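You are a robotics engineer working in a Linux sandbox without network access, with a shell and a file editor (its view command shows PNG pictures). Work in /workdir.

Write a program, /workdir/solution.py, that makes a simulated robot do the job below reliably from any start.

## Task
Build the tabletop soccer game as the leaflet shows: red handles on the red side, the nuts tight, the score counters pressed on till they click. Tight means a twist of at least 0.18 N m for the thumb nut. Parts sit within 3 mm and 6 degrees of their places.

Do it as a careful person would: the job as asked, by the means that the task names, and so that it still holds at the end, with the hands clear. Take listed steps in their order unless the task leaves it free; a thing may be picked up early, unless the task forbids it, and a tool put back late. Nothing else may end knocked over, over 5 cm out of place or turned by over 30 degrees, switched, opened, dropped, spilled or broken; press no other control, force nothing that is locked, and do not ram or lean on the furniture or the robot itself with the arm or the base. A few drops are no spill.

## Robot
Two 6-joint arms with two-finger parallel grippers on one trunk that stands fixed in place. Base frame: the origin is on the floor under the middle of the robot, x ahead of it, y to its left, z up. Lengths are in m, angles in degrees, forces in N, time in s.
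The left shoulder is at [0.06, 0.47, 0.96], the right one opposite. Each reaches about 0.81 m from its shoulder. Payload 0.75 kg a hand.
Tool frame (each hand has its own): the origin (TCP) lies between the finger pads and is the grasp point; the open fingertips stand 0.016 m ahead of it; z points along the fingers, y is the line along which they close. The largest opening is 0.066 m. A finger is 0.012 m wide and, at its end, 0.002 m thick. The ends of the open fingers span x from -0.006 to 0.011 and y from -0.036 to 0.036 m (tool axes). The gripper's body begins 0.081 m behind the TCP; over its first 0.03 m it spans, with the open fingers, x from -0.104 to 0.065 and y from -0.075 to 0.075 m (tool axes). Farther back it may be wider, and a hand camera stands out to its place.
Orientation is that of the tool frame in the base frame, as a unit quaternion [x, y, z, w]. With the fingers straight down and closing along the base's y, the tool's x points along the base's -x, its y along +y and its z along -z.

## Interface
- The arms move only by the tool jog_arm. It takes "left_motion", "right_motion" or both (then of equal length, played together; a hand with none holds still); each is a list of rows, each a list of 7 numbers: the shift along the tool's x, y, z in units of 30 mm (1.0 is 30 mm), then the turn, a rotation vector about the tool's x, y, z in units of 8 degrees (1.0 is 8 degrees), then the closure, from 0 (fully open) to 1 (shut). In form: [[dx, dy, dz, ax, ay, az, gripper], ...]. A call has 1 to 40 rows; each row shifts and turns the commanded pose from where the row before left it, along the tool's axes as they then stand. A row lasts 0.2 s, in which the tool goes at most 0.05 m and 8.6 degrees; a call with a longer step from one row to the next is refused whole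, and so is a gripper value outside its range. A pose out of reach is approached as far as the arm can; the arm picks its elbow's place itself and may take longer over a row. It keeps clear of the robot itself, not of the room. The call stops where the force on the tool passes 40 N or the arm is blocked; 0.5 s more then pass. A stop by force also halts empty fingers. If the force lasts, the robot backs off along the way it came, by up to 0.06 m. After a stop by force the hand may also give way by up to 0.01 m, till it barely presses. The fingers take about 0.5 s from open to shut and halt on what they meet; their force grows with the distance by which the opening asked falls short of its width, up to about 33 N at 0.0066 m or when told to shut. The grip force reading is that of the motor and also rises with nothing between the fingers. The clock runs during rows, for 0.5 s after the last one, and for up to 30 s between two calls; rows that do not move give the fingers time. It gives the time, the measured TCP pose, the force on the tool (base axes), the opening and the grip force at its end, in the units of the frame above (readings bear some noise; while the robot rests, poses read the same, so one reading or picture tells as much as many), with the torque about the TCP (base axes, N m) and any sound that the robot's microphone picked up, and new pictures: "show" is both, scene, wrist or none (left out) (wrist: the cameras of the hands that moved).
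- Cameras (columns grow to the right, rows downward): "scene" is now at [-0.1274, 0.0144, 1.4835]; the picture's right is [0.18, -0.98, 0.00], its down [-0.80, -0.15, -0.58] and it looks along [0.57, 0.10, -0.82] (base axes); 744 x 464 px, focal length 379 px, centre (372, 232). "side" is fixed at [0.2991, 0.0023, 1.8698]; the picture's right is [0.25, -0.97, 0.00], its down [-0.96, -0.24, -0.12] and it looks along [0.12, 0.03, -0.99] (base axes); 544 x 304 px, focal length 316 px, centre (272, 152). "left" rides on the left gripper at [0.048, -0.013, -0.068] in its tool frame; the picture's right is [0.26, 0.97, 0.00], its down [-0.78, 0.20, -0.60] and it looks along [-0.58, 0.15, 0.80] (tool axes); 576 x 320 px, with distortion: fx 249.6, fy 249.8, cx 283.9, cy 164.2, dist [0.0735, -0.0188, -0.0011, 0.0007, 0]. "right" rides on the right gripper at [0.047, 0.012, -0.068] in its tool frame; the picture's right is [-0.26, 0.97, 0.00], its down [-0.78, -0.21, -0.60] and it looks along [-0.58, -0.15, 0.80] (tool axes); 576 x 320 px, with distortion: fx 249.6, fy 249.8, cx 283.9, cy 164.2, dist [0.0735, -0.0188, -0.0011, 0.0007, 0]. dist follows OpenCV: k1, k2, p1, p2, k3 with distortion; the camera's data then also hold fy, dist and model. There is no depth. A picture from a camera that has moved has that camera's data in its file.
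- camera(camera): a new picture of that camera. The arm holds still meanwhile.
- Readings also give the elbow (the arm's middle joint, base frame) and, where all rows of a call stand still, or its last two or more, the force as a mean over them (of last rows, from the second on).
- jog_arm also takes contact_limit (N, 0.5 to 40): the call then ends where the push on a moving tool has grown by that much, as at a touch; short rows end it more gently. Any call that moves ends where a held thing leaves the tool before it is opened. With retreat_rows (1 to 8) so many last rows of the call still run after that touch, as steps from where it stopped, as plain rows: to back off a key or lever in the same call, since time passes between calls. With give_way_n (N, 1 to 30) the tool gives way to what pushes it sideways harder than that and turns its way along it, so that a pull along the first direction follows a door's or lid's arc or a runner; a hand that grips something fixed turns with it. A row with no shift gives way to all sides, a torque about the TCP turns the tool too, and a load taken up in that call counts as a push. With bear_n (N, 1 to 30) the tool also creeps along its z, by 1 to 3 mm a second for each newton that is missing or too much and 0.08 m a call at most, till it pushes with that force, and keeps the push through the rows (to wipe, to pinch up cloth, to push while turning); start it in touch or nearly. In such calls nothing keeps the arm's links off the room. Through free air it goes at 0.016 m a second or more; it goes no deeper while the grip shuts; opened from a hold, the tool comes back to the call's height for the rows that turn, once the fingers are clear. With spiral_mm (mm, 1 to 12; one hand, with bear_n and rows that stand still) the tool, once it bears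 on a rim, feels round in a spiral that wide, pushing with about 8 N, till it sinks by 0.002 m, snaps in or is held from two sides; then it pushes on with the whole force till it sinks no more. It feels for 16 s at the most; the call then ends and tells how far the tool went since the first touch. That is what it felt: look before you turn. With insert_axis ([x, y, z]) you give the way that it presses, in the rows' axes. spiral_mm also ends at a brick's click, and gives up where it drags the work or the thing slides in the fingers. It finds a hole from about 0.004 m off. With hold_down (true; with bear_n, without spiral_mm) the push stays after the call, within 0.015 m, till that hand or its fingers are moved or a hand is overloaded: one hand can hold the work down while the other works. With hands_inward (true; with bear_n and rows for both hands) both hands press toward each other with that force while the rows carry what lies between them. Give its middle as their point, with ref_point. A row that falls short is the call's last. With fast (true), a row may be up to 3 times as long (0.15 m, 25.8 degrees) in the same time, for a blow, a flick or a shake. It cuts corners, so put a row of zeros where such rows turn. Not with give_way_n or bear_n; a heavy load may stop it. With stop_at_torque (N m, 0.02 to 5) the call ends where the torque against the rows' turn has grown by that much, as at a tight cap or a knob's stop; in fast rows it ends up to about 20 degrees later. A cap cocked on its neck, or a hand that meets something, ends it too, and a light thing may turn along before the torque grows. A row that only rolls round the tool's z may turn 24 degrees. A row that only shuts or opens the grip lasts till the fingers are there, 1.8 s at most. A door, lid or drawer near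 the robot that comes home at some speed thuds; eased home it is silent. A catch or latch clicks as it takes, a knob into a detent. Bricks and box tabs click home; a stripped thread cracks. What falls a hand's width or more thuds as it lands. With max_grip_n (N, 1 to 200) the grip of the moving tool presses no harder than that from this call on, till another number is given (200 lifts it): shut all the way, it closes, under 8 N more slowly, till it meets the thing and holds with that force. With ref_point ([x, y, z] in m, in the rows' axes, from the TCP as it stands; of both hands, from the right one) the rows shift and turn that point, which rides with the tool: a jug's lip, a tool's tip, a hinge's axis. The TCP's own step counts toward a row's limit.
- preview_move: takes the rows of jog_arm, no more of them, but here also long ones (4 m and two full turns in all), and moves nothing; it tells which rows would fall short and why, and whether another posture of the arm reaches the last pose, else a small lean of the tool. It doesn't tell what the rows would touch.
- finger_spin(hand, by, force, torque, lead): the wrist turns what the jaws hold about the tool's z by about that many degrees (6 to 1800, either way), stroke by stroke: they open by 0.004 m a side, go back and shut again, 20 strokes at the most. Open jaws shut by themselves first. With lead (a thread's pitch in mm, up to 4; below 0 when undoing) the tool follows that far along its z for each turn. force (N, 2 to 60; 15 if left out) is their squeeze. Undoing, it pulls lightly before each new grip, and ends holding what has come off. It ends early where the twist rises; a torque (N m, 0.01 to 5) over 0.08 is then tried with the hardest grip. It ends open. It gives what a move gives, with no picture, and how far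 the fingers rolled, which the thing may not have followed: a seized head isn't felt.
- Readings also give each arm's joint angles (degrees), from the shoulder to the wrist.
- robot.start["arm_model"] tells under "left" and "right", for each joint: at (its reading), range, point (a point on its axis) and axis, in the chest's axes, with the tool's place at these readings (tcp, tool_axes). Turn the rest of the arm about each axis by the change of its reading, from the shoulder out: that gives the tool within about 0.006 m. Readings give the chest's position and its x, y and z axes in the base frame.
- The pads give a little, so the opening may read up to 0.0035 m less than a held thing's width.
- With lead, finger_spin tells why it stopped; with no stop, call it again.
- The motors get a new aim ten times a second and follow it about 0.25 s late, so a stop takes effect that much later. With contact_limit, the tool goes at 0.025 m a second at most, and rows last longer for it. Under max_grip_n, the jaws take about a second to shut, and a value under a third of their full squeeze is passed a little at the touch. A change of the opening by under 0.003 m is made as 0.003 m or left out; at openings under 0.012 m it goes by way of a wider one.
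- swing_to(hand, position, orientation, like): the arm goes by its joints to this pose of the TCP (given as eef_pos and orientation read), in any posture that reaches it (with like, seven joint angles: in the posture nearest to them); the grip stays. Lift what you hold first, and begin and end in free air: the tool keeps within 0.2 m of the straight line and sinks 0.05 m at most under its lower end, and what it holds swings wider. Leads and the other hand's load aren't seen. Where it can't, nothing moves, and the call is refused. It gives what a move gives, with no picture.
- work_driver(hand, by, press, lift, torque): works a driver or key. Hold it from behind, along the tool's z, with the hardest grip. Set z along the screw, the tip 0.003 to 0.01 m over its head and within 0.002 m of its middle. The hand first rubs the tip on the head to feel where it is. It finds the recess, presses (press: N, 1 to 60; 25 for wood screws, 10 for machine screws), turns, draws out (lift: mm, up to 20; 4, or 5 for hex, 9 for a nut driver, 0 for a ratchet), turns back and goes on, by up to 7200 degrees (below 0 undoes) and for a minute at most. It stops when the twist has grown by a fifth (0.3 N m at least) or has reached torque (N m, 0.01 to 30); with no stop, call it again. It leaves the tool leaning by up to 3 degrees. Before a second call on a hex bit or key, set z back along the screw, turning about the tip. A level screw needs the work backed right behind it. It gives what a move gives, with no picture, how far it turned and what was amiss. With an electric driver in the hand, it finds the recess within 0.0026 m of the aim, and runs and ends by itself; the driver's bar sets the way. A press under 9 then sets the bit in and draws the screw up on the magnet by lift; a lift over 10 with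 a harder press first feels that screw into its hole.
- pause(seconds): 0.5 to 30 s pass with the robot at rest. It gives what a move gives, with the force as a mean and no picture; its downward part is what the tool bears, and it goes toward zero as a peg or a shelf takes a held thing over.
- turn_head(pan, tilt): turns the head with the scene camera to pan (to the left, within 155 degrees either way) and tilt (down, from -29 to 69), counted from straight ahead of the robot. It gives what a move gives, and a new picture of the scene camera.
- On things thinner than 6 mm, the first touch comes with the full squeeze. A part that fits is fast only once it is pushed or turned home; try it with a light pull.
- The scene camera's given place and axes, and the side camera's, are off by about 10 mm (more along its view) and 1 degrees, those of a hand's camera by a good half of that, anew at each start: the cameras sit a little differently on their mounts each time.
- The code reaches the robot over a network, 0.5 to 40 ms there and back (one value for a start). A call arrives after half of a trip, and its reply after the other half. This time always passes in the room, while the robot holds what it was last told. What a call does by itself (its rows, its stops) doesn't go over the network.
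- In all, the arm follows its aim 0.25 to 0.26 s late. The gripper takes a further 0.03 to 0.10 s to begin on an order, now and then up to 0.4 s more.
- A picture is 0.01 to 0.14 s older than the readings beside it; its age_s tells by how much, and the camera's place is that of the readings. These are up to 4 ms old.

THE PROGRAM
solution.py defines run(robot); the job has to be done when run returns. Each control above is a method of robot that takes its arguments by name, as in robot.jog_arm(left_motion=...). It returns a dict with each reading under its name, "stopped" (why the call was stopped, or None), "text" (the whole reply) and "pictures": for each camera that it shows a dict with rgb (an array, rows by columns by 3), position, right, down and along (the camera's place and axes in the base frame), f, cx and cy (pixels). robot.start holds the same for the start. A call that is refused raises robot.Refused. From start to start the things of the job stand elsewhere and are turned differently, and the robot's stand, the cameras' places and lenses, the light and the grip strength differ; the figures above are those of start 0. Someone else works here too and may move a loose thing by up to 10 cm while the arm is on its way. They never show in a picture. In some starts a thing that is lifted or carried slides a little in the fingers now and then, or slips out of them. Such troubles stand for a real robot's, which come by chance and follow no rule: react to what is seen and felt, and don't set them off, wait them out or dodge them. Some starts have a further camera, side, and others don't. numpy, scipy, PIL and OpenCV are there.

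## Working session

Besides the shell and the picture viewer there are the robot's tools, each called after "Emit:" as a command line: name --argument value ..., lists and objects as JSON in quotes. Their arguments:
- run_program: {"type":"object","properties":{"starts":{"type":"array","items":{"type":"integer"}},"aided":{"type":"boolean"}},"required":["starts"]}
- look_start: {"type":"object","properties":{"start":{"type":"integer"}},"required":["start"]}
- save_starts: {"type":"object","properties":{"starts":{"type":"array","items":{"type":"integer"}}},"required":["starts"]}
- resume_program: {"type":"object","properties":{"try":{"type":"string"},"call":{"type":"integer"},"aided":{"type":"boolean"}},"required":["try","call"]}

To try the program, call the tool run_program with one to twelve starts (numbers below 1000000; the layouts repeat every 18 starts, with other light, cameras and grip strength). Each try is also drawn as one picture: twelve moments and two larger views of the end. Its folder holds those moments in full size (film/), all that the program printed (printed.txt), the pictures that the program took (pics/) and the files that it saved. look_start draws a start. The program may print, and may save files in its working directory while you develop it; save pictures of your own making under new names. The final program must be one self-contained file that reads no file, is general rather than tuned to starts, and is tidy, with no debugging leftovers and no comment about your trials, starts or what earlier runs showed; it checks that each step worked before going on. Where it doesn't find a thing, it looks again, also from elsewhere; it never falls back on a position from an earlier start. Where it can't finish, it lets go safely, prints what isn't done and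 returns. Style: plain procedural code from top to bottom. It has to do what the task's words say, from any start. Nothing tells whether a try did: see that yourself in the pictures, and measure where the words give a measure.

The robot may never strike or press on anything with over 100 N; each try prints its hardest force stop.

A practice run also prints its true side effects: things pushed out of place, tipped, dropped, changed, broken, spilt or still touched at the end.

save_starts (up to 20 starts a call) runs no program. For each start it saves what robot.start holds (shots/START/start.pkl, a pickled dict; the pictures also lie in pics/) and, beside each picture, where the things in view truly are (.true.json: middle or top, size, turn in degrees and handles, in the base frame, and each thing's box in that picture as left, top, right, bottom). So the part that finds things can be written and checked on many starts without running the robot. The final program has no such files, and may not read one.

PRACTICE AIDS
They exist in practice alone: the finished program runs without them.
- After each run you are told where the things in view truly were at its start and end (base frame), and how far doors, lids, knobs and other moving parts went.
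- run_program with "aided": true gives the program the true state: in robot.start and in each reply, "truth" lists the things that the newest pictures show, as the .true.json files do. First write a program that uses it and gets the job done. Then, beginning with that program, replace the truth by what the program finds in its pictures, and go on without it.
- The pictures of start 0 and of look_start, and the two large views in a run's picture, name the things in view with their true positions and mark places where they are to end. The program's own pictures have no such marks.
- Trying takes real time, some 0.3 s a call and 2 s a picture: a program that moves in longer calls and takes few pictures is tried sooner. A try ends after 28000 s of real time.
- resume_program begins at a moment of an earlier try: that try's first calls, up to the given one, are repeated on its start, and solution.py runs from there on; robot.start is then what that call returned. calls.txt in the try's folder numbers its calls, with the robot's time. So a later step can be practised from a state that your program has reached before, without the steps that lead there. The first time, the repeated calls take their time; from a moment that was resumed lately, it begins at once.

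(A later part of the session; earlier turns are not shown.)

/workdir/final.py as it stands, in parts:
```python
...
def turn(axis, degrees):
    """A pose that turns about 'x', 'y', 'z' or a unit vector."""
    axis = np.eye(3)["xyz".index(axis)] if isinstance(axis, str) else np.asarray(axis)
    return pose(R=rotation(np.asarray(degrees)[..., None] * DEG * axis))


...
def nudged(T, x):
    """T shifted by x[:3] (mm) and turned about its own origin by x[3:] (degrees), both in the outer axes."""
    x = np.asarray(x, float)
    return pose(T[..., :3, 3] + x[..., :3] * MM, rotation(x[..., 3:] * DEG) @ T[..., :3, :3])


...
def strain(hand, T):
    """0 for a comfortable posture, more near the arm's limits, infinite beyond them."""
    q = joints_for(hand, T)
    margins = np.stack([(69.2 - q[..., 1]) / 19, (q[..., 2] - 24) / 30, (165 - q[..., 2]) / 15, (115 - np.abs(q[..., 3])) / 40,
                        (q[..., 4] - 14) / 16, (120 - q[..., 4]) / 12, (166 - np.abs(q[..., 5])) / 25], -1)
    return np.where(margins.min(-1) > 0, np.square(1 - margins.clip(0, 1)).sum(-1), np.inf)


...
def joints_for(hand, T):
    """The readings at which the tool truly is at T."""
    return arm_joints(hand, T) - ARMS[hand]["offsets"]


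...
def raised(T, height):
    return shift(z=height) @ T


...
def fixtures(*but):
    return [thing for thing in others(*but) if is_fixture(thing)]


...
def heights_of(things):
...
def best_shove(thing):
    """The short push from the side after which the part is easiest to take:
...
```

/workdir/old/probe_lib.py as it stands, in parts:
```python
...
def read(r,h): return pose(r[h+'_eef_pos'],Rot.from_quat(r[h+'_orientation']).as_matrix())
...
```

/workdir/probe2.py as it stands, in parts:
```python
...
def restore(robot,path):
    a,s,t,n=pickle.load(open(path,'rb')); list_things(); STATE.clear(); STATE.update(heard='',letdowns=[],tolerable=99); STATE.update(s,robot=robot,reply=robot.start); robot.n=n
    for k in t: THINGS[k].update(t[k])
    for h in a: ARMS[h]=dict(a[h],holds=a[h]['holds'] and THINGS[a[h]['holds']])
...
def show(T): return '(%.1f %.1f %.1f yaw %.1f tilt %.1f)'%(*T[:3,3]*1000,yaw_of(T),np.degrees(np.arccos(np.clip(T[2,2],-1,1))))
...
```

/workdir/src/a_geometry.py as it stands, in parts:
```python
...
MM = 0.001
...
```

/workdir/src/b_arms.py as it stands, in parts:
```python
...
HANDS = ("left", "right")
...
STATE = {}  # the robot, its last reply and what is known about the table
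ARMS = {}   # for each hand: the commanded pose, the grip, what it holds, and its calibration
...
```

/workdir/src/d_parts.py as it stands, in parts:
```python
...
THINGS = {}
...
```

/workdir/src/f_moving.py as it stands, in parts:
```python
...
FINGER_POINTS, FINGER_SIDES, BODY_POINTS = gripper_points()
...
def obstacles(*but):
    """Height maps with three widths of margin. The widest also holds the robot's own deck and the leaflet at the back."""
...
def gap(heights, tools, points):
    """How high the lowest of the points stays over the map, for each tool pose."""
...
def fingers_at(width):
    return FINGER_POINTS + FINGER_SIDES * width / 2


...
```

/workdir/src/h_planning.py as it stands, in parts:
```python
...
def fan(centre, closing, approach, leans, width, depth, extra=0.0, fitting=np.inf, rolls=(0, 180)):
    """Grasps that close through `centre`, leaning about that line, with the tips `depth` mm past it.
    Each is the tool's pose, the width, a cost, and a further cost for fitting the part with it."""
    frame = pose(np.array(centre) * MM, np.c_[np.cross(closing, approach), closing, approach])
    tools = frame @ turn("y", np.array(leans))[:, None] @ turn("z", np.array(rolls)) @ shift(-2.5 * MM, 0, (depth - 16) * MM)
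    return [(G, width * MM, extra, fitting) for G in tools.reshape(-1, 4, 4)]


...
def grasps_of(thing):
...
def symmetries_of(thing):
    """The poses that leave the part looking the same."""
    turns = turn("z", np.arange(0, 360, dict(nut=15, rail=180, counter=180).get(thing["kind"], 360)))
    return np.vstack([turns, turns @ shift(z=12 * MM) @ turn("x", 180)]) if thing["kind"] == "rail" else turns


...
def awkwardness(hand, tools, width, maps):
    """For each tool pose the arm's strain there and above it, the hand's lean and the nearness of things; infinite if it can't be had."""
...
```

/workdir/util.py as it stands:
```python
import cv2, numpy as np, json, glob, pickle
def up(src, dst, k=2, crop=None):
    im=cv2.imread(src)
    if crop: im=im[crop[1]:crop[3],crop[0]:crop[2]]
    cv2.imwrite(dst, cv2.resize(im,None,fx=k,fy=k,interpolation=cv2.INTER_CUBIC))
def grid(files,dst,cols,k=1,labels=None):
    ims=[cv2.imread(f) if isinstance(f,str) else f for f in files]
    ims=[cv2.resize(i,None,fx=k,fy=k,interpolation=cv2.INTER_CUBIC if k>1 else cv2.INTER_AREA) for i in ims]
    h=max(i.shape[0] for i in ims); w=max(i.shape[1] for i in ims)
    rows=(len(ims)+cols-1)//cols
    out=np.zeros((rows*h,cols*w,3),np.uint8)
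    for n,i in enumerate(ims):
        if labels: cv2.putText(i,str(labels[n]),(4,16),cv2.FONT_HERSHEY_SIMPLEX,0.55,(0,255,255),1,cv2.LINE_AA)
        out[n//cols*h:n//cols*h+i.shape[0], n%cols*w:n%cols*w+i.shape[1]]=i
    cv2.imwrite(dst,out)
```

View /workdir/runs/045_start121/pics/2026_scene.png

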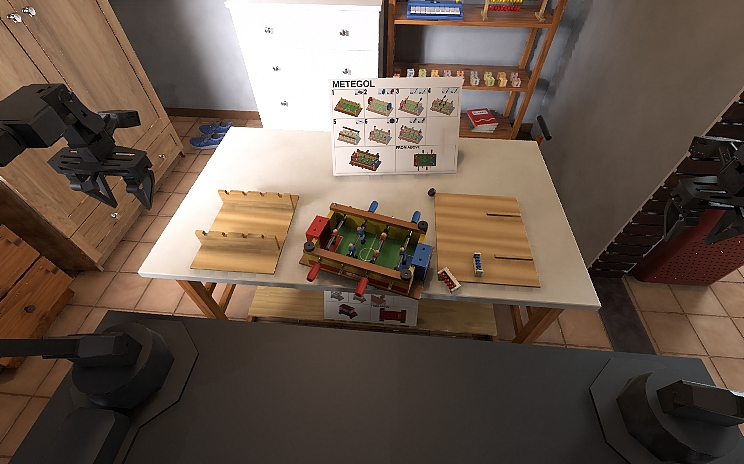

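```bash
cd /workdir; for r in 042_start49 043_start67 044_start85; do echo == $r; grep -n "^plan nut\|^drag\|^aside\|shove\|^nut\|checkpoint nut\|^look nut" runs/$r/log.txt | cut -c1-150; done; awk 'NR>1990 && NR<2120' runs/045_start121/calls.txt | awk '{printf "%s:%s:%s  ",$1,$2,substr($4,1,5)}'; ls runs/045_start121/pics | grep png | awk -F_ '$1>1950 && $1<2200' | sort -n | tr '\n' ' '
```

```text
== 042_start49
36:look nut 2 1.64 (432.4 -187.0 748.9 yaw 53.1 tilt 7.1)
46:look nut 3 1.77 (694.2 -120.9 742.9 yaw 82.4 tilt 44.5)
51:drag to (417.0 70.0 740.0 yaw -90.0 tilt 0.0) 31 reach 0.603 []
330:look nut 2 1.73 (432.3 -186.4 749.8 yaw 53.2 tilt 2.7)
333:plan nut 2 right 0.0 0.0 3 0 w27 (336.5 -54.7 820.0 yaw 120.1 tilt 0.0) True
352:look nut 2 1.72 (335.1 -54.5 824.8 yaw 56.2 tilt 3.2)
389:look nut 2 1.69 (335.0 -54.5 819.4 yaw 56.1 tilt 3.2)
395:== checkpoint nut_2 call 835 clock 1589.2 cpu 268
396:look nut 1 1.69 (535.0 -155.8 748.7 yaw -66.8 tilt 2.0)
399:plan nut 1 right 0.5 0.0 8 10 w27 (497.0 -54.1 820.0 yaw 45.1 tilt 0.0) True
418:look nut 1 1.8 (496.6 -54.7 826.0 yaw 71.2 tilt 3.1)
518:look nut 1 1.6 (487.0 -63.8 820.7 yaw 71.2 tilt 3.0)
524:== checkpoint nut_1 call 1282 clock 2172.9 cpu 295
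525:look nut 4 1.73 (638.8 -312.3 749.4 yaw -7.4 tilt 3.4)
529:plan nut 4 right 4.1 0.1 37 40 w27 (494.5 87.3 820.0 yaw -122.3 tilt 0.0) False
533:nut 4: it isn't where it was
535:look nut 4 1.26 (638.8 -312.3 749.4 yaw -7.4 tilt 3.4)
538:look nut 4 1.03 (638.8 -312.3 749.4 yaw -7.4 tilt 3.4)
542:look nut 4 1.66 (641.2 -260.9 749.6 yaw -52.5 tilt 3.8)
548:plan nut 4 right 4.2 0.1 37 40 w27 (494.9 87.2 820.0 yaw -122.3 tilt 0.0) False
556:look nut 4 1.88 (493.8 85.9 819.9 yaw -122.3 tilt 2.3)
562:plan nut 4 left 0.2 0.0 3 5 w27 (336.7 191.8 820.0 yaw -167.4 tilt 0.0) True
581:look nut 4 1.72 (336.1 191.7 825.7 yaw -61.0 tilt 0.4)
614:look nut 4 1.84 (337.7 191.9 819.3 yaw -61.0 tilt 0.8)
618:== checkpoint nut_4 call 1627 clock 2650.1 cpu 333
619:look nut 3 1.88 (694.4 -120.8 742.7 yaw 82.4 tilt 44.6)
622:plan nut 3 left inf inf 45 0 w27 (499.9 185.0 820.0 yaw -167.6 tilt 0.0) True
623:  shove [1. 0. 0.] inf
624:nut 3: no grasp reaches it
625:look nut 3 1.85 (695.6 -121.1 743.1 yaw 82.3 tilt 44.8)
631:plan nut 3 right 18.5 8.1 47 18 w27 (459.0 -120.7 762.1 yaw 177.4 tilt 90.0) False
632:  shove [1. 0. 0.] inf
640:look nut 3 1.17 (459.0 -120.7 762.1 yaw 177.4 tilt 90.0)
642:look nut 3 1.2 (459.0 -120.7 762.1 yaw 177.4 tilt 90.0)
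645:look nut 3 1.15 (463.7 -123.7 762.0 yaw -94.7 tilt 83.9)
647:look nut 3 1.15 (463.7 -123.7 762.0 yaw -94.7 tilt 83.9)
655:look nut 3 1.33 (467.2 -123.3 758.9 yaw -96.4 tilt 88.4)
659:plan nut 3 right 5.0 0.0 38 50 w27 (494.3 86.8 820.0 yaw -152.7 tilt 0.0) False
668:look nut 3 1.8 (491.6 89.7 819.8 yaw -152.7 tilt 1.8)
674:plan nut 3 left 0.2 0.0 2 5 w27 (500.2 184.6 820.0 yaw -167.7 tilt 0.0) True
693:look nut 3 1.67 (499.5 184.1 826.6 yaw -123.3 tilt 1.0)
725:look nut 3 1.83 (501.3 183.1 819.9 yaw -123.3 tilt 2.0)
729:== checkpoint nut_3 call 2013 clock 3247.8 cpu 397
== 043_start67
50:drag to (448.0 80.0 740.0 yaw -98.0 tilt 0.0) 31 reach 0.613 []
343:look nut 1 1.78 (431.9 -185.2 750.2 yaw -129.2 tilt 3.1)
346:plan nut 1 right 0.0 0.0 3 0 w27 (349.7 -31.4 820.0 yaw 111.0 tilt 0.0) True
349:nut 1: it isn't where it was
351:look nut 1 1.59 (432.1 -184.7 749.3 yaw -129.2 tilt 2.5)
357:plan nut 1 right 0.0 0.0 3 0 w27 (349.6 -31.4 820.0 yaw 110.9 tilt 0.0) True
379:look nut 1 1.68 (348.7 -32.0 827.2 yaw 48.1 tilt 2.3)
424:look nut 1 1.75 (346.0 -33.5 820.1 yaw 48.1 tilt 0.9)
430:== checkpoint nut_1 call 1002 clock 1734.6 cpu 276
431:look nut 2 1.7 (534.0 -155.3 750.4 yaw 112.0 tilt 1.8)
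434:plan nut 2 right 0.6 0.0 8 10 w27 (507.8 -59.5 820.0 yaw 36.1 tilt 0.0) True
458:look nut 2 1.79 (505.6 -59.3 827.7 yaw 63.1 tilt 2.2)
566:look nut 2 1.56 (496.0 -63.1 820.6 yaw 37.0 tilt 2.9)
570:== checkpoint nut_2 call 1471 clock 2337.0 cpu 304
571:look nut 3 1.83 (638.1 -311.2 750.2 yaw 7.6 tilt 3.2)
574:plan nut 3 right 4.0 0.1 28 30 w27 (371.7 143.0 820.0 yaw 63.9 tilt 0.0) False
585:look nut 3 1.64 (371.4 143.6 819.5 yaw 63.9 tilt 1.3)
589:plan nut 3 left 0.0 0.0 1 0 w27 (386.2 211.0 820.0 yaw -176.1 tilt 0.0) True
611:look nut 3 1.73 (384.2 211.3 827.4 yaw -68.8 tilt 0.8)
658:look nut 3 1.73 (386.6 211.9 821.3 yaw -68.8 tilt 0.7)
664:== checkpoint nut_3 call 1836 clock 2795.1 cpu 330
665:look nut 4 1.81 (693.1 -120.1 745.4 yaw 96.9 tilt 43.0)
668:plan nut 4 right 10.6 2.6 43 20 w27 (448.2 -167.8 761.6 yaw 49.7 tilt 90.0) False
679:look nut 4 1.53 (451.4 -166.4 759.6 yaw -101.1 tilt 90.1)
685:plan nut 4 right 4.3 0.0 40 50 w27 (373.3 142.4 820.0 yaw -146.4 tilt 0.0) False
695:look nut 4 1.84 (373.9 142.7 819.7 yaw -146.5 tilt 2.2)
699:plan nut 4 left 0.0 0.0 2 0 w27 (546.2 180.1 820.0 yaw -101.5 tilt 0.0) True
721:look nut 4 1.73 (543.3 181.4 826.9 yaw -123.4 tilt 2.3)
767:look nut 4 1.68 (541.1 182.3 820.4 yaw -123.4 tilt 0.8)
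771:== checkpoint nut_4 call 2231 clock 3326.0 cpu 362
== 044_start85
34:look nut 1 1.73 (433.0 -185.1 749.4 yaw -7.3 tilt 2.6)
39:look nut 3 1.59 (693.0 -118.7 745.3 yaw 82.4 tilt 45.0)
48:drag to (442.0 80.0 740.0 yaw -98.0 tilt 0.0) 31 reach 0.608 []
337:look nut 1 1.89 (432.3 -185.9 749.0 yaw -7.5 tilt 2.4)
341:plan nut 1 right 0.0 0.0 2 0 w27 (341.7 -33.1 820.0 yaw 110.7 tilt 0.0) True
365:look nut 1 1.68 (341.5 -33.2 826.4 yaw 47.9 tilt 3.4)
408:look nut 1 1.65 (342.5 -34.4 820.7 yaw 47.9 tilt 3.8)
414:== checkpoint nut_1 call 960 clock 1651.2 cpu 244
415:look nut 4 1.98 (533.2 -156.2 751.1 yaw 111.4 tilt 2.7)
418:plan nut 4 right 0.6 0.0 7 10 w27 (502.7 -58.6 820.0 yaw 36.0 tilt 0.0) True
442:look nut 4 1.93 (501.5 -59.2 827.2 yaw 67.8 tilt 3.5)
529:look nut 4 1.66 (498.0 -61.0 821.4 yaw 67.8 tilt 2.2)
533:== checkpoint nut_4 call 1405 clock 2220.5 cpu 269
534:look nut 2 1.91 (638.1 -311.8 750.1 yaw 7.3 tilt 2.4)
537:plan nut 2 right 3.5 0.1 23 25 w27 (364.9 116.6 820.0 yaw 65.2 tilt 0.0) False
550:look nut 2 1.78 (365.0 115.8 819.3 yaw 65.1 tilt 2.8)
554:plan nut 2 left 0.0 0.0 3 0 w27 (381.3 211.9 820.0 yaw -174.5 tilt 0.0) True
578:look nut 2 1.82 (380.8 211.3 825.5 yaw -65.6 tilt 2.6)
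621:look nut 2 1.76 (381.3 211.7 820.9 yaw -65.5 tilt 1.9)
625:== checkpoint nut_2 call 1742 clock 2624.7 cpu 294
626:look nut 3 1.96 (693.6 -121.1 745.5 yaw 82.5 tilt 44.3)
629:plan nut 3 right 12.8 4.9 48 10 w27 (537.5 -316.9 762.2 yaw 51.4 tilt 90.0) False
640:look nut 3 1.59 (537.4 -316.8 761.4 yaw -99.7 tilt 91.7)
646:plan nut 3 right 4.2 0.0 42 50 w27 (365.6 116.4 820.0 yaw -144.9 tilt 0.0) False
658:look nut 3 1.8 (365.8 115.1 819.0 yaw -144.9 tilt 2.9)
662:plan nut 3 left 0.0 0.0 3 0 w27 (542.1 184.4 820.0 yaw -99.8 tilt 0.0) True
686:look nut 3 1.74 (539.4 185.3 827.0 yaw -123.8 tilt 0.6)
727:look nut 3 1.72 (541.8 185.0 820.3 yaw -123.8 tilt 1.4)
731:== checkpoint nut_3 call 2136 clock 3147.1 cpu 323
1991:3175.4:jog_a  1992:3176.9:jog_a  1993:3179.2:jog_a  1994:3179.9:swing  1995:3188.6:jog_a  1996:3189.3:jog_a  1997:3190.0:jog_a  1998:3191.3:swing  1999:3193.0:jog_a  2000:3194.6:jog_a  2001:3195.3:jog_a  2002:3196.0:jog_a  2003:3196.7:jog_a  2004:3197.5:swing  2005:3199.0:jog_a  2006:3200.6:jog_a  2007:3202.2:jog_a  2008:3203.7:jog_a  2009:3204.4:jog_a  2010:3205.1:jog_a  2011:3205.8:jog_a  2012:3206.6:jog_a  2013:3207.3:jog_a  2014:3208.8:jog_a  2015:3211.0:jog_a  2016:3211.8:swing  2017:3215.1:jog_a  2018:3216.6:jog_a  2019:3217.4:jog_a  2020:3222.9:jog_a  2021:3223.7:swing  2022:3232.2:jog_a  2023:3234.6:jog_a  2024:3235.3:jog_a  2025:3237.8:jog_a  2026:3238.5:swing  2027:3240.3:jog_a  2028:3241.8:jog_a  2029:3243.3:jog_a  2030:3244.8:jog_a  2031:3245.6:jog_a  2032:3246.3:jog_a  2033:3247.0:jog_a  2034:3247.7:jog_a  2035:3248.5:jog_a  2036:3249.2:jog_a  2037:3250.7:jog_a  2038:3253.0:jog_a  2039:3253.8:swing  2040:3262.4:jog_a  2041:3263.1:jog_a  2042:3263.8:jog_a  2043:3265.2:swing  2044:3267.0:jog_a  2045:3268.6:jog_a  2046:3270.1:jog_a  2047:3271.6:jog_a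  2048:3272.4:jog_a  2049:3273.2:jog_a  2050:3273.9:jog_a  2051:3274.6:jog_a  2052:3275.3:jog_a  2053:3276.1:jog_a  2054:3277.6:jog_a  2055:3279.7:jog_a  2056:3280.5:swing  2057:3287.9:jog_a  2058:3288.7:swing  2059:3292.8:jog_a  2060:3294.2:jog_a  2061:3294.9:jog_a  2062:3297.9:jog_a  2063:3298.7:swing  2064:3303.0:jog_a  2065:3303.7:jog_a  2066:3306.6:jog_a  2067:3307.3:swing  2068:3309.3:jog_a  2069:3310.0:jog_a  2070:3310.7:jog_a  2071:3311.5:jog_a  2072:3312.2:jog_a  2073:3312.9:jog_a  2074:3313.6:jog_a  2075:3315.2:jog_a  2076:3317.5:jog_a  2077:3318.2:swing  2078:3323.2:jog_a  2079:3323.9:jog_a  2080:3328.3:jog_a  2081:3329.1:jog_a  2082:3331.8:swing  2083:3333.3:jog_a  2084:3334.9:jog_a  2085:3336.4:jog_a  2086:3337.9:jog_a  2087:3338.6:jog_a  2088:3339.4:jog_a  2089:3340.1:jog_a  2090:3340.8:jog_a  2091:3343.6:jog_a  2092:3345.1:jog_a  2093:3345.8:swing  2094:3347.3:jog_a  2095:3348.9:jog_a  2096:3350.4:jog_a  2097:3351.9:jog_a  2098:3352.7:jog_a  2099:3353.4:jog_a  2100:3354.1:jog_a  2101:3354.8:jog_a  2102:3355.6:jog_a  2103:3356.3:jog_a  2104:3358.2:jog_a  2105:3358.9:jog_a  2106:3359.7:jog_a  2107:3360.5:jog_a  2108:3361.2:jog_a  2109:3362.5:jog_a  2110:3363.5:jog_a  2111:3364.4:jog_a  2112:3365.1:jog_a  2113:3367.1:jog_a  2114:3369.4:jog_a  2115:3370.5:swing  2116:3374.0:jog_a  2117:3375.5:jog_a  2118:3376.3:jog_a  2119:3378.8:jog_a  1958_right.png 1964_left.png 1979_right.png 1985_left.png 1999_right.png 2005_left.png 2019_right.png 2023_right.png 2026_scene.png 2030_right.png 2034_right.png 2038_right.png 2042_right.png 2048_left.png 2054_right.png 2067_right.png 2089_right.png 2094_right.png 2113_right.png 2132_left.png 2136_left.png 2150_left.png 2152_left.png 2161_left.png 2174_left.png 2189_left.png 2194_left.png 
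```

```bash
cd /workdir; cat src/b_arms.py; cat src/a_geometry.py | sed -n 50,140p
```

```text
# ---------------------------------------------------------------- the arms

TABLE = 0.74
HANDS = ("left", "right")
SIDE = {"left": 1, "right": -1}
OPEN = 0.066
UPPER_ARM, FOREARM, WRIST_TO_TCP = np.hypot(0.06, 0.3), 0.3, 0.2
ELBOW_BEND = np.arctan2(0.06, 0.3) / DEG

STATE = {}  # the robot, its last reply and what is known about the table
ARMS = {}   # for each hand: the commanded pose, the grip, what it holds, and its calibration


def shoulder(hand):
    return np.array([0.06, 0.47 * SIDE[hand], 0.96])


def arm_pose(hand, q):
    """The tool's pose at the six moving joints' angles."""
    q = np.asarray(q, float)
    T = pose(shoulder(hand)) @ turn("z", q[..., 0]) @ turn("y", q[..., 1]) @ shift(0.06, 0, 0.3) @ turn("y", q[..., 2])
    return T @ shift(z=FOREARM) @ turn("z", q[..., 3]) @ turn("y", q[..., 4]) @ turn("z", q[..., 5]) @ shift(z=WRIST_TO_TCP)


def arm_joints(hand, T):
    """The joint angles for a pose of the tool; beyond reach, those of the stretched arm."""
    wrist = T[..., :3, 3] - WRIST_TO_TCP * T[..., :3, 2] - shoulder(hand)
    d = np.clip(length(wrist), 0.1, UPPER_ARM + FOREARM - 1e-6)
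    swing = np.arctan2(wrist[..., 1], wrist[..., 0]) / DEG
    slope = np.arccos(wrist[..., 2] / length(wrist))
    upper = (slope - np.arccos((UPPER_ARM ** 2 + d * d - FOREARM ** 2) / (2 * UPPER_ARM * d))) / DEG - ELBOW_BEND
    fore = (slope + np.arccos((FOREARM ** 2 + d * d - UPPER_ARM ** 2) / (2 * FOREARM * d))) / DEG
    M = inverse(turn("z", swing) @ turn("y", fore)) @ T
    return np.stack([swing, upper, fore - upper, np.arctan2(M[..., 1, 2], M[..., 0, 2]) / DEG,
                     np.arccos(M[..., 2, 2].clip(-1, 1)) / DEG, np.arctan2(M[..., 2, 1], -M[..., 2, 0]) / DEG], -1)


def strain(hand, T):
    """0 for a comfortable posture, more near the arm's limits, infinite beyond them."""
    q = joints_for(hand, T)
    margins = np.stack([(69.2 - q[..., 1]) / 19, (q[..., 2] - 24) / 30, (165 - q[..., 2]) / 15, (115 - np.abs(q[..., 3])) / 40,
                        (q[..., 4] - 14) / 16, (120 - q[..., 4]) / 12, (166 - np.abs(q[..., 5])) / 25], -1)
    return np.where(margins.min(-1) > 0, np.square(1 - margins.clip(0, 1)).sum(-1), np.inf)


def call(control, **arguments):
    """Works one of the robot's controls, and keeps its reply and what was heard. Mishaps raise RuntimeError."""
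    try:
        STATE["reply"] = getattr(STATE["robot"], control)(**arguments)
    except STATE["robot"].Refused as refusal:
        raise RuntimeError("%s was refused: %s" % (control, refusal))
    STATE["heard"] += "".join(line for line in STATE["reply"]["text"].splitlines() if line.startswith("heard"))
    return STATE["reply"]


def read_pose(hand):
    reply = STATE["reply"]
    return pose(reply[hand + "_eef_pos"], Rotation.from_quat(reply[hand + "_orientation"]).as_matrix())


def read_joints(hand):
    return arm_joints(hand, read_pose(hand))


def opening(hand):
    return STATE["reply"][hand + "_opening"]


def tool_pose(hand):
    """Where the tool truly is: the readings with the joints' calibrated offsets."""
    return arm_pose(hand, read_joints(hand) + ARMS[hand]["offsets"])


def joints_for(hand, T):
    """The readings at which the tool truly is at T."""
    return arm_joints(hand, T) - ARMS[hand]["offsets"]


def lags(hand, q):
    """Reading minus command of each joint (friction and weight) while its angle grows, and while it shrinks."""
    out = length(apply(arm_pose(hand, q), [0, 0, -0.1])[:2] - shoulder(hand)[:2])
    usual = [[-0.16, 0.2, -0.2, -0.3, -0.15, -0.2], [0.24, 0.2 + 4.4 * out, 0.95, 0.22, 0.4, 0.25]]
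    return usual + ARMS[hand]["trim"]


def commands_for(hand, path, rest):
    """Commands that lead each joint through its friction along the path; at rest they lie amid the dead band."""
    arm, commands = ARMS[hand], []
    for q in path:
        moving = np.abs(q - arm["planned"]) > 0.04
        arm["way"] = np.where(moving, np.sign(q - arm["planned"]), arm["way"])
        arm["planned"] = np.where(moving, q, arm["planned"])
        growing, shrinking = lags(hand, q)
        middle = arm["planned"] - (growing + shrinking) / 2
        commands.append(middle + arm["way"] * (shrinking - growing) / 2)
    if rest:
        commands += [commands[-1]] * 3 + [middle]
    return arm_pose(hand, commands)


def rows_between(A, B, count, closure):
    D = inverse(A) @ B
    steps = [np.eye(4)] + [pose(D[:3, 3] * k / count, rotation(turn_of(D) * DEG * k / count)) for k in range(1, count + 1)]
    steps = [inverse(a) @ b for a, b in zip(steps, steps[1:])]
    return [[*(S[:3, 3] / 0.03), *(turn_of(S) / 8), closure] for S in steps]


def lose_aim(hand):
    """After a control has moved the hand by itself, the command is only known to lie near the reading."""
    q = read_joints(hand)
    ARMS[hand].update(aim=arm_pose(hand, q - lags(hand, q).mean(0)), planned=q, way=np.zeros(6))


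def command(aims, **options):
    """Plays commanded poses, equally many for each hand given."""
    rows = {hand: [] for hand in aims}
    for step in zip(*aims.values()):
        moves = [inverse(ARMS[hand]["aim"]) @ T for hand, T in zip(aims, step)]
        only_roll = all(length(D[:3, 3]) + length(D[:2, 2]) < 1e-9 for D in moves)
        count = int(max(max(length(D[:3, 3]) / 0.045, length(turn_of(D)) / (16 if only_roll else 8)) for D in moves)) + 1
        for hand, T in zip(aims, step):
            rows[hand] += rows_between(ARMS[hand]["aim"], T, count, ARMS[hand]["closure"])
            ARMS[hand]["aim"] = T
    for first in range(0, len(rows[hand]), 40):
        reply = call("jog_arm", **{hand + "_motion": rows[hand][first:first + 40] for hand in aims}, **options)
        if reply["stopped"] or "short by" in reply["text"]:
            print([l[:60] for l in reply["text"].splitlines() if "short" in l or l.startswith((hand + "_ft", hand + "_eef"))])  # DEV
            for hand in aims:
                lose_aim(hand)
            raise RuntimeError("the arm was stopped: %s" % (reply["stopped"] or "a row fell short"))


def follow(paths, rest=True, free=True, **options):
    """Leads the hands along paths of joint readings. Free moves teach how far the joints lag, unless the arm is stretched."""
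    before = {hand: read_joints(hand) for hand in paths}
    for hand in paths:
        if rest:
            ARMS[hand]["planned"] = before[hand]
    command({hand: commands_for(hand, path, rest) for hand, path in paths.items()}, **options)
    for hand, path in paths.items():
        arm = ARMS[hand]
        if free:
            miss = (read_joints(hand) - arm["planned"]) * (np.abs(arm["planned"] - before[hand]) > 0.04)
            miss *= ramp(arm["planned"][2] + arm["offsets"][2], 24, 36) / max(np.abs(miss).max() / 0.7, 1)
            arm["trim"] = (arm["trim"] + miss * np.where(arm["way"] == [[1], [-1]], 0.7, 0.2)).clip(-2.5, 2.5)
        if rest:
            arm["way"] = np.zeros(6)


def eased(count):
    """Shares of a way that begin and end slowly."""
    u = np.arange(1, count + 1) / count
    return (u + u * u * (3 - 2 * u)) / 2


def line(A, B, step=12 * MM):
    """Poses along the straight way from A to B."""
    x = nudge_between(A, B)
    return nudged(A, eased(int(max(length(x[:3]) * MM / step, length(x[3:]) / 4)) + 1)[:, None] * x)


def raised(T, height):
    return shift(z=height) @ T


def glide(hand, T, step=12 * MM, free=True):
    follow({hand: joints_for(hand, line(tool_pose(hand), T, step))}, free=free)


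def settle(hand, T, within=0.7):
    """Brings the tool to T in free air, to within so many mm if it can."""
    regain_aim(hand)
    for _ in range(4):
        glide(hand, T)
        miss = nudge_between(tool_pose(hand), T)
        if length(miss[:3]) < within and length(miss[3:]) < 0.4 * within:
            break
    print("    settle", _, "%.1f %.2f" % (length(miss[:3]), length(miss[3:])))  # DEV


def feel(hand, z, give=2.5, step=1.5, first=0):
    """Lowers the tool to the height z in short steps, until it is held back by about `give` mm (2 to 3 N each).
    The lag and the push that it has while it sinks freely are only the joints' friction."""
    start, free_lag, free_push = tool_pose(hand), 4.5, 4
    ARMS[hand]["planned"] = read_joints(hand)
    trace = []  # DEV
    way = (start[2, 3] - z) / MM
    for down in np.arange(min(max(first, step), way), way + 6, step):
        follow({hand: [joints_for(hand, raised(start, -down * MM))]}, rest=False, free=False)
        lag, push = (tool_pose(hand) - start)[2, 3] / MM + down, STATE["reply"][hand + "_ft_force"][2]
        trace.append("%.1f/%.0f" % (lag, push))  # DEV
        free_lag, free_push = np.clip(lag, 0, free_lag), np.clip(push, 1.5, free_push)
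        if down - lag > way - 1 or lag - free_lag + min((push - free_push) / 2, give + 1) > give + 2:
            break
    print("    feel", *trace[-8:], "drift", nudge_between(start, tool_pose(hand))[:2].round(1))  # DEV


def relax(hand):
    """Takes the push off the tool where it stands."""
    ARMS[hand].update(planned=read_joints(hand), way=np.zeros(6))
    follow({hand: [read_joints(hand)]}, rest=False, free=False)


def set_opening(hand, width, force=200):
    ARMS[hand]["closure"] = float(np.clip(1 - width / OPEN, 0, 1))
    command({hand: [ARMS[hand]["aim"]] * 4}, max_grip_n=force)


def regain_aim(hand):
    """Tells the arm to be where it is, so that its command is known again: a stop loses it, and long reaches make it drift."""
    for _ in range(3):
        kept = ARMS[hand]["aim"]
        lose_aim(hand)
        T = ARMS[hand]["aim"]
        try:
            reply = call("swing_to", hand=hand, position=list(T[:3, 3]), orientation=list(Rotation.from_matrix(T[:3, :3]).as_quat()),
                         like=list(STATE["reply"][hand + "_joint angles"]))
        except RuntimeError as trouble:  # DEV
            print("   regain", trouble)  # DEV
            ARMS[hand]["aim"] = kept  # DEV
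            return  # DEV
        except RuntimeError:
            ARMS[hand]["aim"] = kept
            return
        if not reply["stopped"]:
            return


def sweep(hand, A, B, fineness=1):
    """Joint angles along the way by the joints from tool pose A to B."""
    a, b = arm_joints(hand, A), arm_joints(hand, B)
    way = length(np.diff(arm_pose(hand, np.linspace(a, b, 9))[:, :3, 3], axis=0)).sum()
    return a + eased(int(fineness * max(way / 0.03, np.abs(b - a).max() / 6)) + 1)[:, None] * (b - a)


def pointing(heading, tilt, roll=0.0):
    """The tool's turn with the fingers leaning by `tilt` toward `heading`, then rolled about their own axis."""
    return turn("z", heading) @ turn("y", 180 - np.asarray(tilt)) @ turn("z", roll)


def wake(robot):
    STATE.clear()
    STATE.update(robot=robot, reply=robot.start, heard="", front=0.4, letdowns=[])
    for hand in HANDS:
        lens = view_of(robot.start["pictures"][hand])
        mount = inverse(read_pose(hand)) @ lens["T"]
        ARMS[hand] = {"offsets": np.zeros(6), "trim": np.zeros((2, 6)), "given mount": mount, "mount": mount,
                      "lens": dict(K=lens["K"], hidden=lens["hidden"]), "closure": 0.0, "holds": None}
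        lose_aim(hand)
        regain_aim(hand)
    """The rotation vector of a pose, in degrees."""
    return Rotation.from_matrix(T[:3, :3]).as_rotvec() / DEG


def nudged(T, x):
    """T shifted by x[:3] (mm) and turned about its own origin by x[3:] (degrees), both in the outer axes."""
    x = np.asarray(x, float)
    return pose(T[..., :3, 3] + x[..., :3] * MM, rotation(x[..., 3:] * DEG) @ T[..., :3, :3])


def nudge_between(A, B):
    """The x for which nudged(A, x) is B."""
    return np.r_[(B[:3, 3] - A[:3, 3]) / MM, turn_of(B @ inverse(A))]


def yaw_of(T):
    return np.arctan2(T[..., 1, 0], T[..., 0, 0]) / DEG


def wrapped(degrees):
    return (degrees + 180) % 360 - 180


def length(v):
    return np.linalg.norm(v, axis=-1)


def ramp(x, zero_at, one_at):
    return np.clip((x - zero_at) / (one_at - zero_at), 0, 1)


# ---------------------------------------------------------------- solids made of coloured convex pieces (mm)

def block(x0, x1, y0, y1, z0, z1):
    return np.array([[x, y, z] for x in (x0, x1) for y in (y0, y1) for z in (z0, z1)], float)


def prism(outline, axis, start, end):
    return np.array([np.insert(np.array(p, float), axis, t) for p in outline for t in (start, end)])


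def lathe(profile, axis=2, at=(0, 0, 0), sides=16):
    """A turned piece; the profile lists (place along the axis, radius)."""
    angles = np.arange(sides) * 2 * np.pi / sides
    return np.array([np.insert([r * np.cos(a), r * np.sin(a)], axis, h) for h, r in profile for a in angles]) + at


def solid(pieces, step=2.0, rounding=0.0):
    """Face planes, corners and points along the edges of a list of (colour, corners). The edges of thick pieces are rounded."""
    planes, first, corners, marks = [], [], [], []
    for colour, points in pieces:
        points = np.asarray(points, float) * MM
        radius = rounding * MM * (colour != "other" and np.ptp(points, axis=0).min() > 2 * MM)
        hull = ConvexHull(points)
        faces, face = np.unique(np.round(hull.equations, 6) + 0.0, axis=0, return_inverse=True)
        face = face.ravel()
        first.append(len(planes))
        planes += list(faces)
        corners.append(points[hull.vertices])
        for s, neighbours in enumerate(hull.neighbors):
            for j, t in enumerate(neighbours):
                n1, n2 = faces[face[s], :3], faces[face[t], :3]
                a, b = points[np.delete(hull.simplices[s], j)]
                span = length(b - a)
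                if t > s and n1 @ n2 < 0.9999 and span > 0.5 * MM:
                    count = max(1, round(span / MM / step))
                    along = (np.arange(count)[:, None] + 0.5) / count
                    marks.append(np.c_[a + (b - a) * along, np.tile(np.r_[(b - a) / span, n1, n2, radius], (count, 1))])
    marks = np.vstack(marks)
    return dict(planes=np.array(planes, np.float32), first=np.array(first), corners=corners,
                colours=np.array([COLOURS.index(c) for c, _ in pieces] + [-1]),
                p=marks[:, :3], tangent=marks[:, 3:6], n1=marks[:, 6:9], n2=marks[:, 9:12], radius=marks[:, 12:])


def cast(model, C, rays):
    """Depth, colour and face normal met by camera rays; C is the solid's pose in the camera."""
    planes = model["planes"]
    slope = planes[:, :3] @ (rays @ C[:3, :3]).T.astype(np.float32)
    slope[np.abs(slope) < 1e-9] = 1e-9
    t = -(planes[:, :3] @ inverse(C)[:3, 3] + planes[:, 3]).astype(np.float32)[:, None] / slope
    entries = np.where(slope < 0, t, -np.inf)
    near = np.maximum.reduceat(entries, model["first"])
    far = np.minimum.reduceat(np.where(slope > 0, t, np.inf), model["first"])
    near = np.where((near <= far) & (near > 0), near, np.inf)
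    piece, depth = near.argmin(0), near.min(0)
    owner = np.searchsorted(model["first"], np.arange(len(planes)), "right") - 1
    face = np.where(owner[:, None] == piece, entries, -np.inf).argmax(0)
    return depth, model["colours"][np.where(np.isfinite(depth), piece, -1)], planes[face, :3]


COLOURS = ["red", "blue", "yellow", "green", "brown", "tan", "cream", "black", "other"]
```

```bash
cd /workdir; cat > t_far.py <<'E'
from dev import *
class R: start={}
for ck,name in (('042_start49/ck_nut_4','nut 3'),('043_start67/ck_nut_3','nut 4'),('044_start85/ck_nut_2','nut 3')):
    restore(R,'runs/%s.pkl'%ck); STATE['letdowns']=[]; t=THINGS[name]
    maps=obstacles(t); grasps,widths,extra,fitting=grasps_of(t)
    start = raised(t["T"], np.clip(-gap(heights_of(fixtures()), t["T"][None], t["corners"])[0], 0, 2.5 * MM))
    tools=(start@symmetries_of(t)[:,None]@grasps).reshape(-1,4,4)
    print(ck,show(t['T']),t['T'][:3,2].round(2))
    for hand in HANDS:
        steep, cant = -tools[:, 2, 2], np.abs(tools[:, 2, 1]); s=strain(hand,tools); s2=strain(hand,raised(tools,.04))
        c=awkwardness(hand,tools,0.027,maps); f=fingers_at(.035)
        ks=np.flatnonzero(np.isfinite(s)&(steep>.2)); ks=ks[np.argsort(np.minimum(c[ks],30)+s[ks]/10+cant[ks])][:6]
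        for k in ks: print('  ',hand,k%len(grasps),'cost %.1f strain %.1f %.1f lean %.0f cant %.2f body %.0f fingers %.0f %.0f'%(c[k],s[k],s2[k],np.degrees(np.arccos(steep[k])),cant[k],*(1000*gap(m,tools[k][None],p)[0] for m,p in ((maps[2],BODY_POINTS),(maps[0],f),(maps[1],f)))),joints_for(hand,tools[k]).round())
    print('  shove',best_shove(t)[::2])
E
python t_far.py
```

```text
042_start49/ck_nut_4 (694.2 -120.9 742.9 yaw 82.4 tilt 44.5) [-0.01  0.7   0.71]
   right 89 cost 4.9 strain 1.3 0.7 lean 47 cant 0.41 body 5 fingers 0 0 [ 28.  67.  47.  21.  19. -68.]
   right 128 cost 4.9 strain 1.3 0.7 lean 47 cant 0.41 body 5 fingers 0 0 [ 28.  67.  47.  21.  19. -68.]
   right 130 cost 8.3 strain 1.2 0.6 lean 49 cant 0.55 body 4 fingers -2 -2 [ 35.  68.  47. -42.  21.  -0.]
   right 87 cost 8.3 strain 1.2 0.6 lean 49 cant 0.55 body 4 fingers -2 -2 [ 35.  68.  47. -42.  21.  -0.]
   right 17 cost 17.0 strain 1.4 0.7 lean 47 cant 0.41 body 2 fingers -2 -2 [ 28.  68.  46.  20.  20. -67.]
   right 56 cost 17.0 strain 1.4 0.7 lean 47 cant 0.41 body 2 fingers -2 -2 [ 28.  68.  46.  20.  20. -67.]
  shove (array([1., 0., 0.]), np.float64(inf))
043_start67/ck_nut_3 (694.0 -117.6 745.4 yaw 97.3 tilt 46.3) [-0.02  0.72  0.69]
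   right 17 cost inf strain 1.8 1.0 lean 49 cant 0.48 body 1 fingers -2 -2 [ 30.  67.  49.   7.  14. -55.]
   right 56 cost inf strain 1.8 1.0 lean 49 cant 0.48 body 1 fingers -2 -2 [ 30.  67.  49.   7.  14. -55.]
   right 125 cost inf strain 2.0 1.3 lean 65 cant 0.48 body -47 fingers -13 -13 [ 25.  68.  58. 110.  21.  20.]
   right 92 cost inf strain 2.0 1.3 lean 65 cant 0.48 body -47 fingers -13 -13 [ 25.  68.  58. 110.  21.  20.]
   right 20 cost inf strain 2.0 1.4 lean 65 cant 0.48 body -48 fingers -15 -15 [ 25.  69.  56. 109.  21.  22.]
   right 53 cost inf strain 2.0 1.4 lean 65 cant 0.48 body -48 fingers -15 -15 [ 25.  69.  56. 109.  21.  22.]
  shove (array([1., 0., 0.]), np.float64(inf))
044_start85/ck_nut_2 (694.6 -119.2 745.9 yaw 82.2 tilt 46.4) [-0.01  0.72  0.69]
   right 89 cost 3.6 strain 1.2 0.6 lean 46 cant 0.42 body 8 fingers 2 1 [ 29.  68.  45.  14.  22. -62.]
   right 128 cost 3.6 strain 1.2 0.6 lean 46 cant 0.42 body 8 fingers 2 1 [ 29.  68.  45.  14.  22. -62.]
   right 17 cost 6.3 strain 1.3 0.7 lean 46 cant 0.42 body 6 fingers -1 -1 [ 29.  69.  43.  14.  22. -62.]
   right 56 cost 6.3 strain 1.3 0.7 lean 46 cant 0.42 body 6 fingers -1 -1 [ 29.  69.  43.  14.  22. -62.]
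   right 87 cost 6.2 strain 1.2 0.6 lean 48 cant 0.56 body 7 fingers -0 -0 [ 35.  69.  44. -41.  24.  -3.]
   right 130 cost 6.2 strain 1.2 0.6 lean 48 cant 0.56 body 7 fingers -0 -0 [ 35.  69.  44. -41.  24.  -3.]
  shove (array([1., 0., 0.]), np.float64(inf))
```

```bash
cd /workdir; cat > t_far2.py <<'E'
from dev import *
class R: start={}
rng=np.random.default_rng(0)
for ck,name in (('042_start49/ck_nut_4','nut 3'),('043_start67/ck_nut_3','nut 4'),('044_start85/ck_nut_2','nut 3')):
    restore(R,'runs/%s.pkl'%ck); STATE['letdowns']=[]; t=THINGS[name]; T0=t['T']; off=ARMS['right']['offsets'].copy()
    print(ck,off.round(1))
    maps=obstacles(t); grasps,widths,extra,fitting=grasps_of(t)
    more=np.array([g[0] for d in (5,3,1.5,0,-1.5) for g in fan((0,0,9.5),Y,-Z,range(0,360,5),27,d)])
    more2=np.array([g[0] for z in (9.5,12) for d in (5,3,1.5,0,-1.5) for g in fan((0,0,z),Y,-Z,range(0,360,5),27,d)])
    for label,G,step in (('now',grasps,15),('sym5',grasps,5),('fine',more,5),('fine2',more2,5)):
        out=[]; rng=np.random.default_rng(0)
        for i in range(14):
            T=nudged(T0,rng.standard_normal(6)*[1.5,1.5,1,2,2,3])@turn('z',rng.uniform(0,15))
            ARMS['right']['offsets']=rng.standard_normal(6)*1.0
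            start = raised(T, np.clip(-gap(heights_of(fixtures()), T[None], t["corners"])[0], 0, 2.5 * MM))
            tools=(start@turn('z',np.arange(0,360,step))[:,None]@G).reshape(-1,4,4)
            out.append(awkwardness('right',tools,0.027,maps).min())
        print('  ',label,np.array(out).round(1))
E
python t_far2.py
```

```text
042_start49/ck_nut_4 [-1.3 -0.1 -0.3  3.1  1.6  2.9]
   now [ 3.8  5.8  3.8  2.2  7.9  3.5  4.6  5.8  7.2  4.2  5.   5.1  9.  10. ]
   sym5 [3.8 4.8 3.8 2.2 6.2 3.5 3.  5.8 5.6 4.  5.  5.1 6.3 3.4]
   fine [2.3 2.5 2.2 2.1 2.6 2.3 2.3 3.7 2.6 2.2 2.4 2.3 2.3 2.2]
   fine2 [2.3 2.1 2.2 2.  2.4 2.3 2.3 3.2 2.3 2.2 2.4 2.3 2.3 2.2]
043_start67/ck_nut_3 [-1.2 -0.1 -0.3  3.2  1.6  3.2]
   now [5.5 3.8 2.6 2.4 3.7 5.3 inf 5.7 6.1 3.6 inf 4.2 3.2 2.6]
   sym5 [3.6 2.8 2.6 2.4 3.7 3.4 3.4 5.7 2.7 3.6 5.9 2.6 3.2 2.6]
   fine [2.4 2.4 2.2 2.1 2.3 2.4 2.3 3.1 2.7 2.6 3.3 2.3 2.2 2.2]
   fine2 [2.3 2.1 2.2 2.1 2.3 2.4 2.3 2.8 2.3 2.3 3.  2.3 2.2 2.2]
044_start85/ck_nut_2 [-1.3 -0.1 -0.3  3.1  1.6  3.1]
   now [3.6 3.  4.  3.5 4.4 3.1 5.4 inf 3.3 inf 5.  2.7 5.  3.9]
   sym5 [3.6 2.7 2.6 2.5 3.8 3.1 3.5 5.2 3.  3.6 5.  2.7 2.5 2.7]
   fine [2.3 2.3 2.2 2.1 2.3 2.5 2.3 3.  2.5 2.6 3.2 2.3 2.2 2.2]
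   fine2 [2.3 2.1 2.1 2.1 2.3 2.4 2.3 2.7 2.3 2.3 2.9 2.3 2.2 2.2]
```

```bash
cd /workdir; python - <<'E'
s=open('t_far2.py').read()
a=s.index("    more=np.array"); b=s.index("        out=[]; rng")
s=s[:a]+'''    def G(*sets): return np.array([g[0] for leans,d in sets for g in fan((0,0,9.5),Y,-Z,leans,27,d)])
    ev=range(0,360,10); odd=range(5,360,10); odd2=range(-175,180,10)
    for label,G,step in (('now5',grasps,5),('odd0 15',np.vstack([grasps,G((odd,0))]),15),('odd0 5',np.vstack([grasps,G((odd,0))]),5),('odd-1.5 15',np.vstack([grasps,G((odd,-1.5))]),15),('odd-1.5 5',np.vstack([grasps,G((odd,-1.5))]),5),('odd1.5 5',np.vstack([grasps,G((odd,1.5))]),5)):
'''+s[b:]
open('t_far2.py','w').write(s)
E
python t_far2.py
```

```text
042_start49/ck_nut_4 [-1.3 -0.1 -0.3  3.1  1.6  2.9]
   now5 [3.8 4.8 3.8 2.2 6.2 3.5 3.  5.8 5.6 4.  5.  5.1 6.3 3.4]
   odd0 15 [3.8 4.5 3.1 2.2 7.9 3.5 4.1 5.8 4.1 4.2 5.  5.1 4.8 2.7]
   odd0 5 [2.9 2.8 3.1 2.2 3.5 2.9 2.5 4.8 4.1 2.5 4.1 3.6 3.8 2.7]
   odd-1.5 15 [3.8 3.2 2.5 2.2 7.9 2.7 3.4 3.7 2.8 4.2 5.  2.3 3.4 2.5]
   odd-1.5 5 [2.7 2.7 2.3 2.1 2.7 2.7 2.3 3.7 2.8 2.2 3.9 2.3 2.5 2.5]
   odd1.5 5 [3.4 4.6 3.8 2.2 5.  3.3 3.  5.8 5.3 3.7 4.7 5.1 5.8 3. ]
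043_start67/ck_nut_3 [-1.2 -0.1 -0.3  3.2  1.6  3.2]
   now5 [3.6 2.8 2.6 2.4 3.7 3.4 3.4 5.7 2.7 3.6 5.9 2.6 3.2 2.6]
   odd0 15 [5.5 2.6 2.6 2.4 2.4 5.3 3.5 3.3 3.  3.6 inf 2.7 3.2 2.6]
   odd0 5 [2.5 2.6 2.3 2.1 2.4 2.7 2.4 3.3 2.7 3.2 3.7 2.6 2.5 2.3]
   odd-1.5 15 [4.4 2.4 2.6 2.4 2.3 4.5 3.2 3.1 2.9 2.6 inf 2.6 2.5 2.6]
   odd-1.5 5 [2.4 2.4 2.2 2.1 2.3 2.4 2.4 3.1 2.7 2.6 3.5 2.4 2.4 2.2]
   odd1.5 5 [3.  2.8 2.3 2.3 3.3 2.9 2.5 4.6 2.7 3.5 4.2 2.6 3.  2.5]
044_start85/ck_nut_2 [-1.3 -0.1 -0.3  3.1  1.6  3.1]
   now5 [3.6 2.7 2.6 2.5 3.8 3.1 3.5 5.2 3.  3.6 5.  2.7 2.5 2.7]
   odd0 15 [3.6 3.  2.2 2.1 4.4 3.1 3.1 inf 3.3 4.4 5.  2.7 2.7 2.4]
   odd0 5 [2.6 2.7 2.2 2.1 3.1 2.7 2.4 3.2 3.  3.1 3.6 2.7 2.5 2.4]
   odd-1.5 15 [ 3.6  3.   2.2  2.1  3.8  3.1  2.9 12.7  3.   4.2  5.   2.7  2.3  2.2]
   odd-1.5 5 [2.3 2.3 2.2 2.1 2.3 2.5 2.4 3.  2.7 2.6 3.4 2.6 2.3 2.2]
   odd1.5 5 [2.8 2.5 2.5 2.2 3.8 3.  2.6 4.4 3.  3.4 3.8 2.7 2.5 2.7]
```

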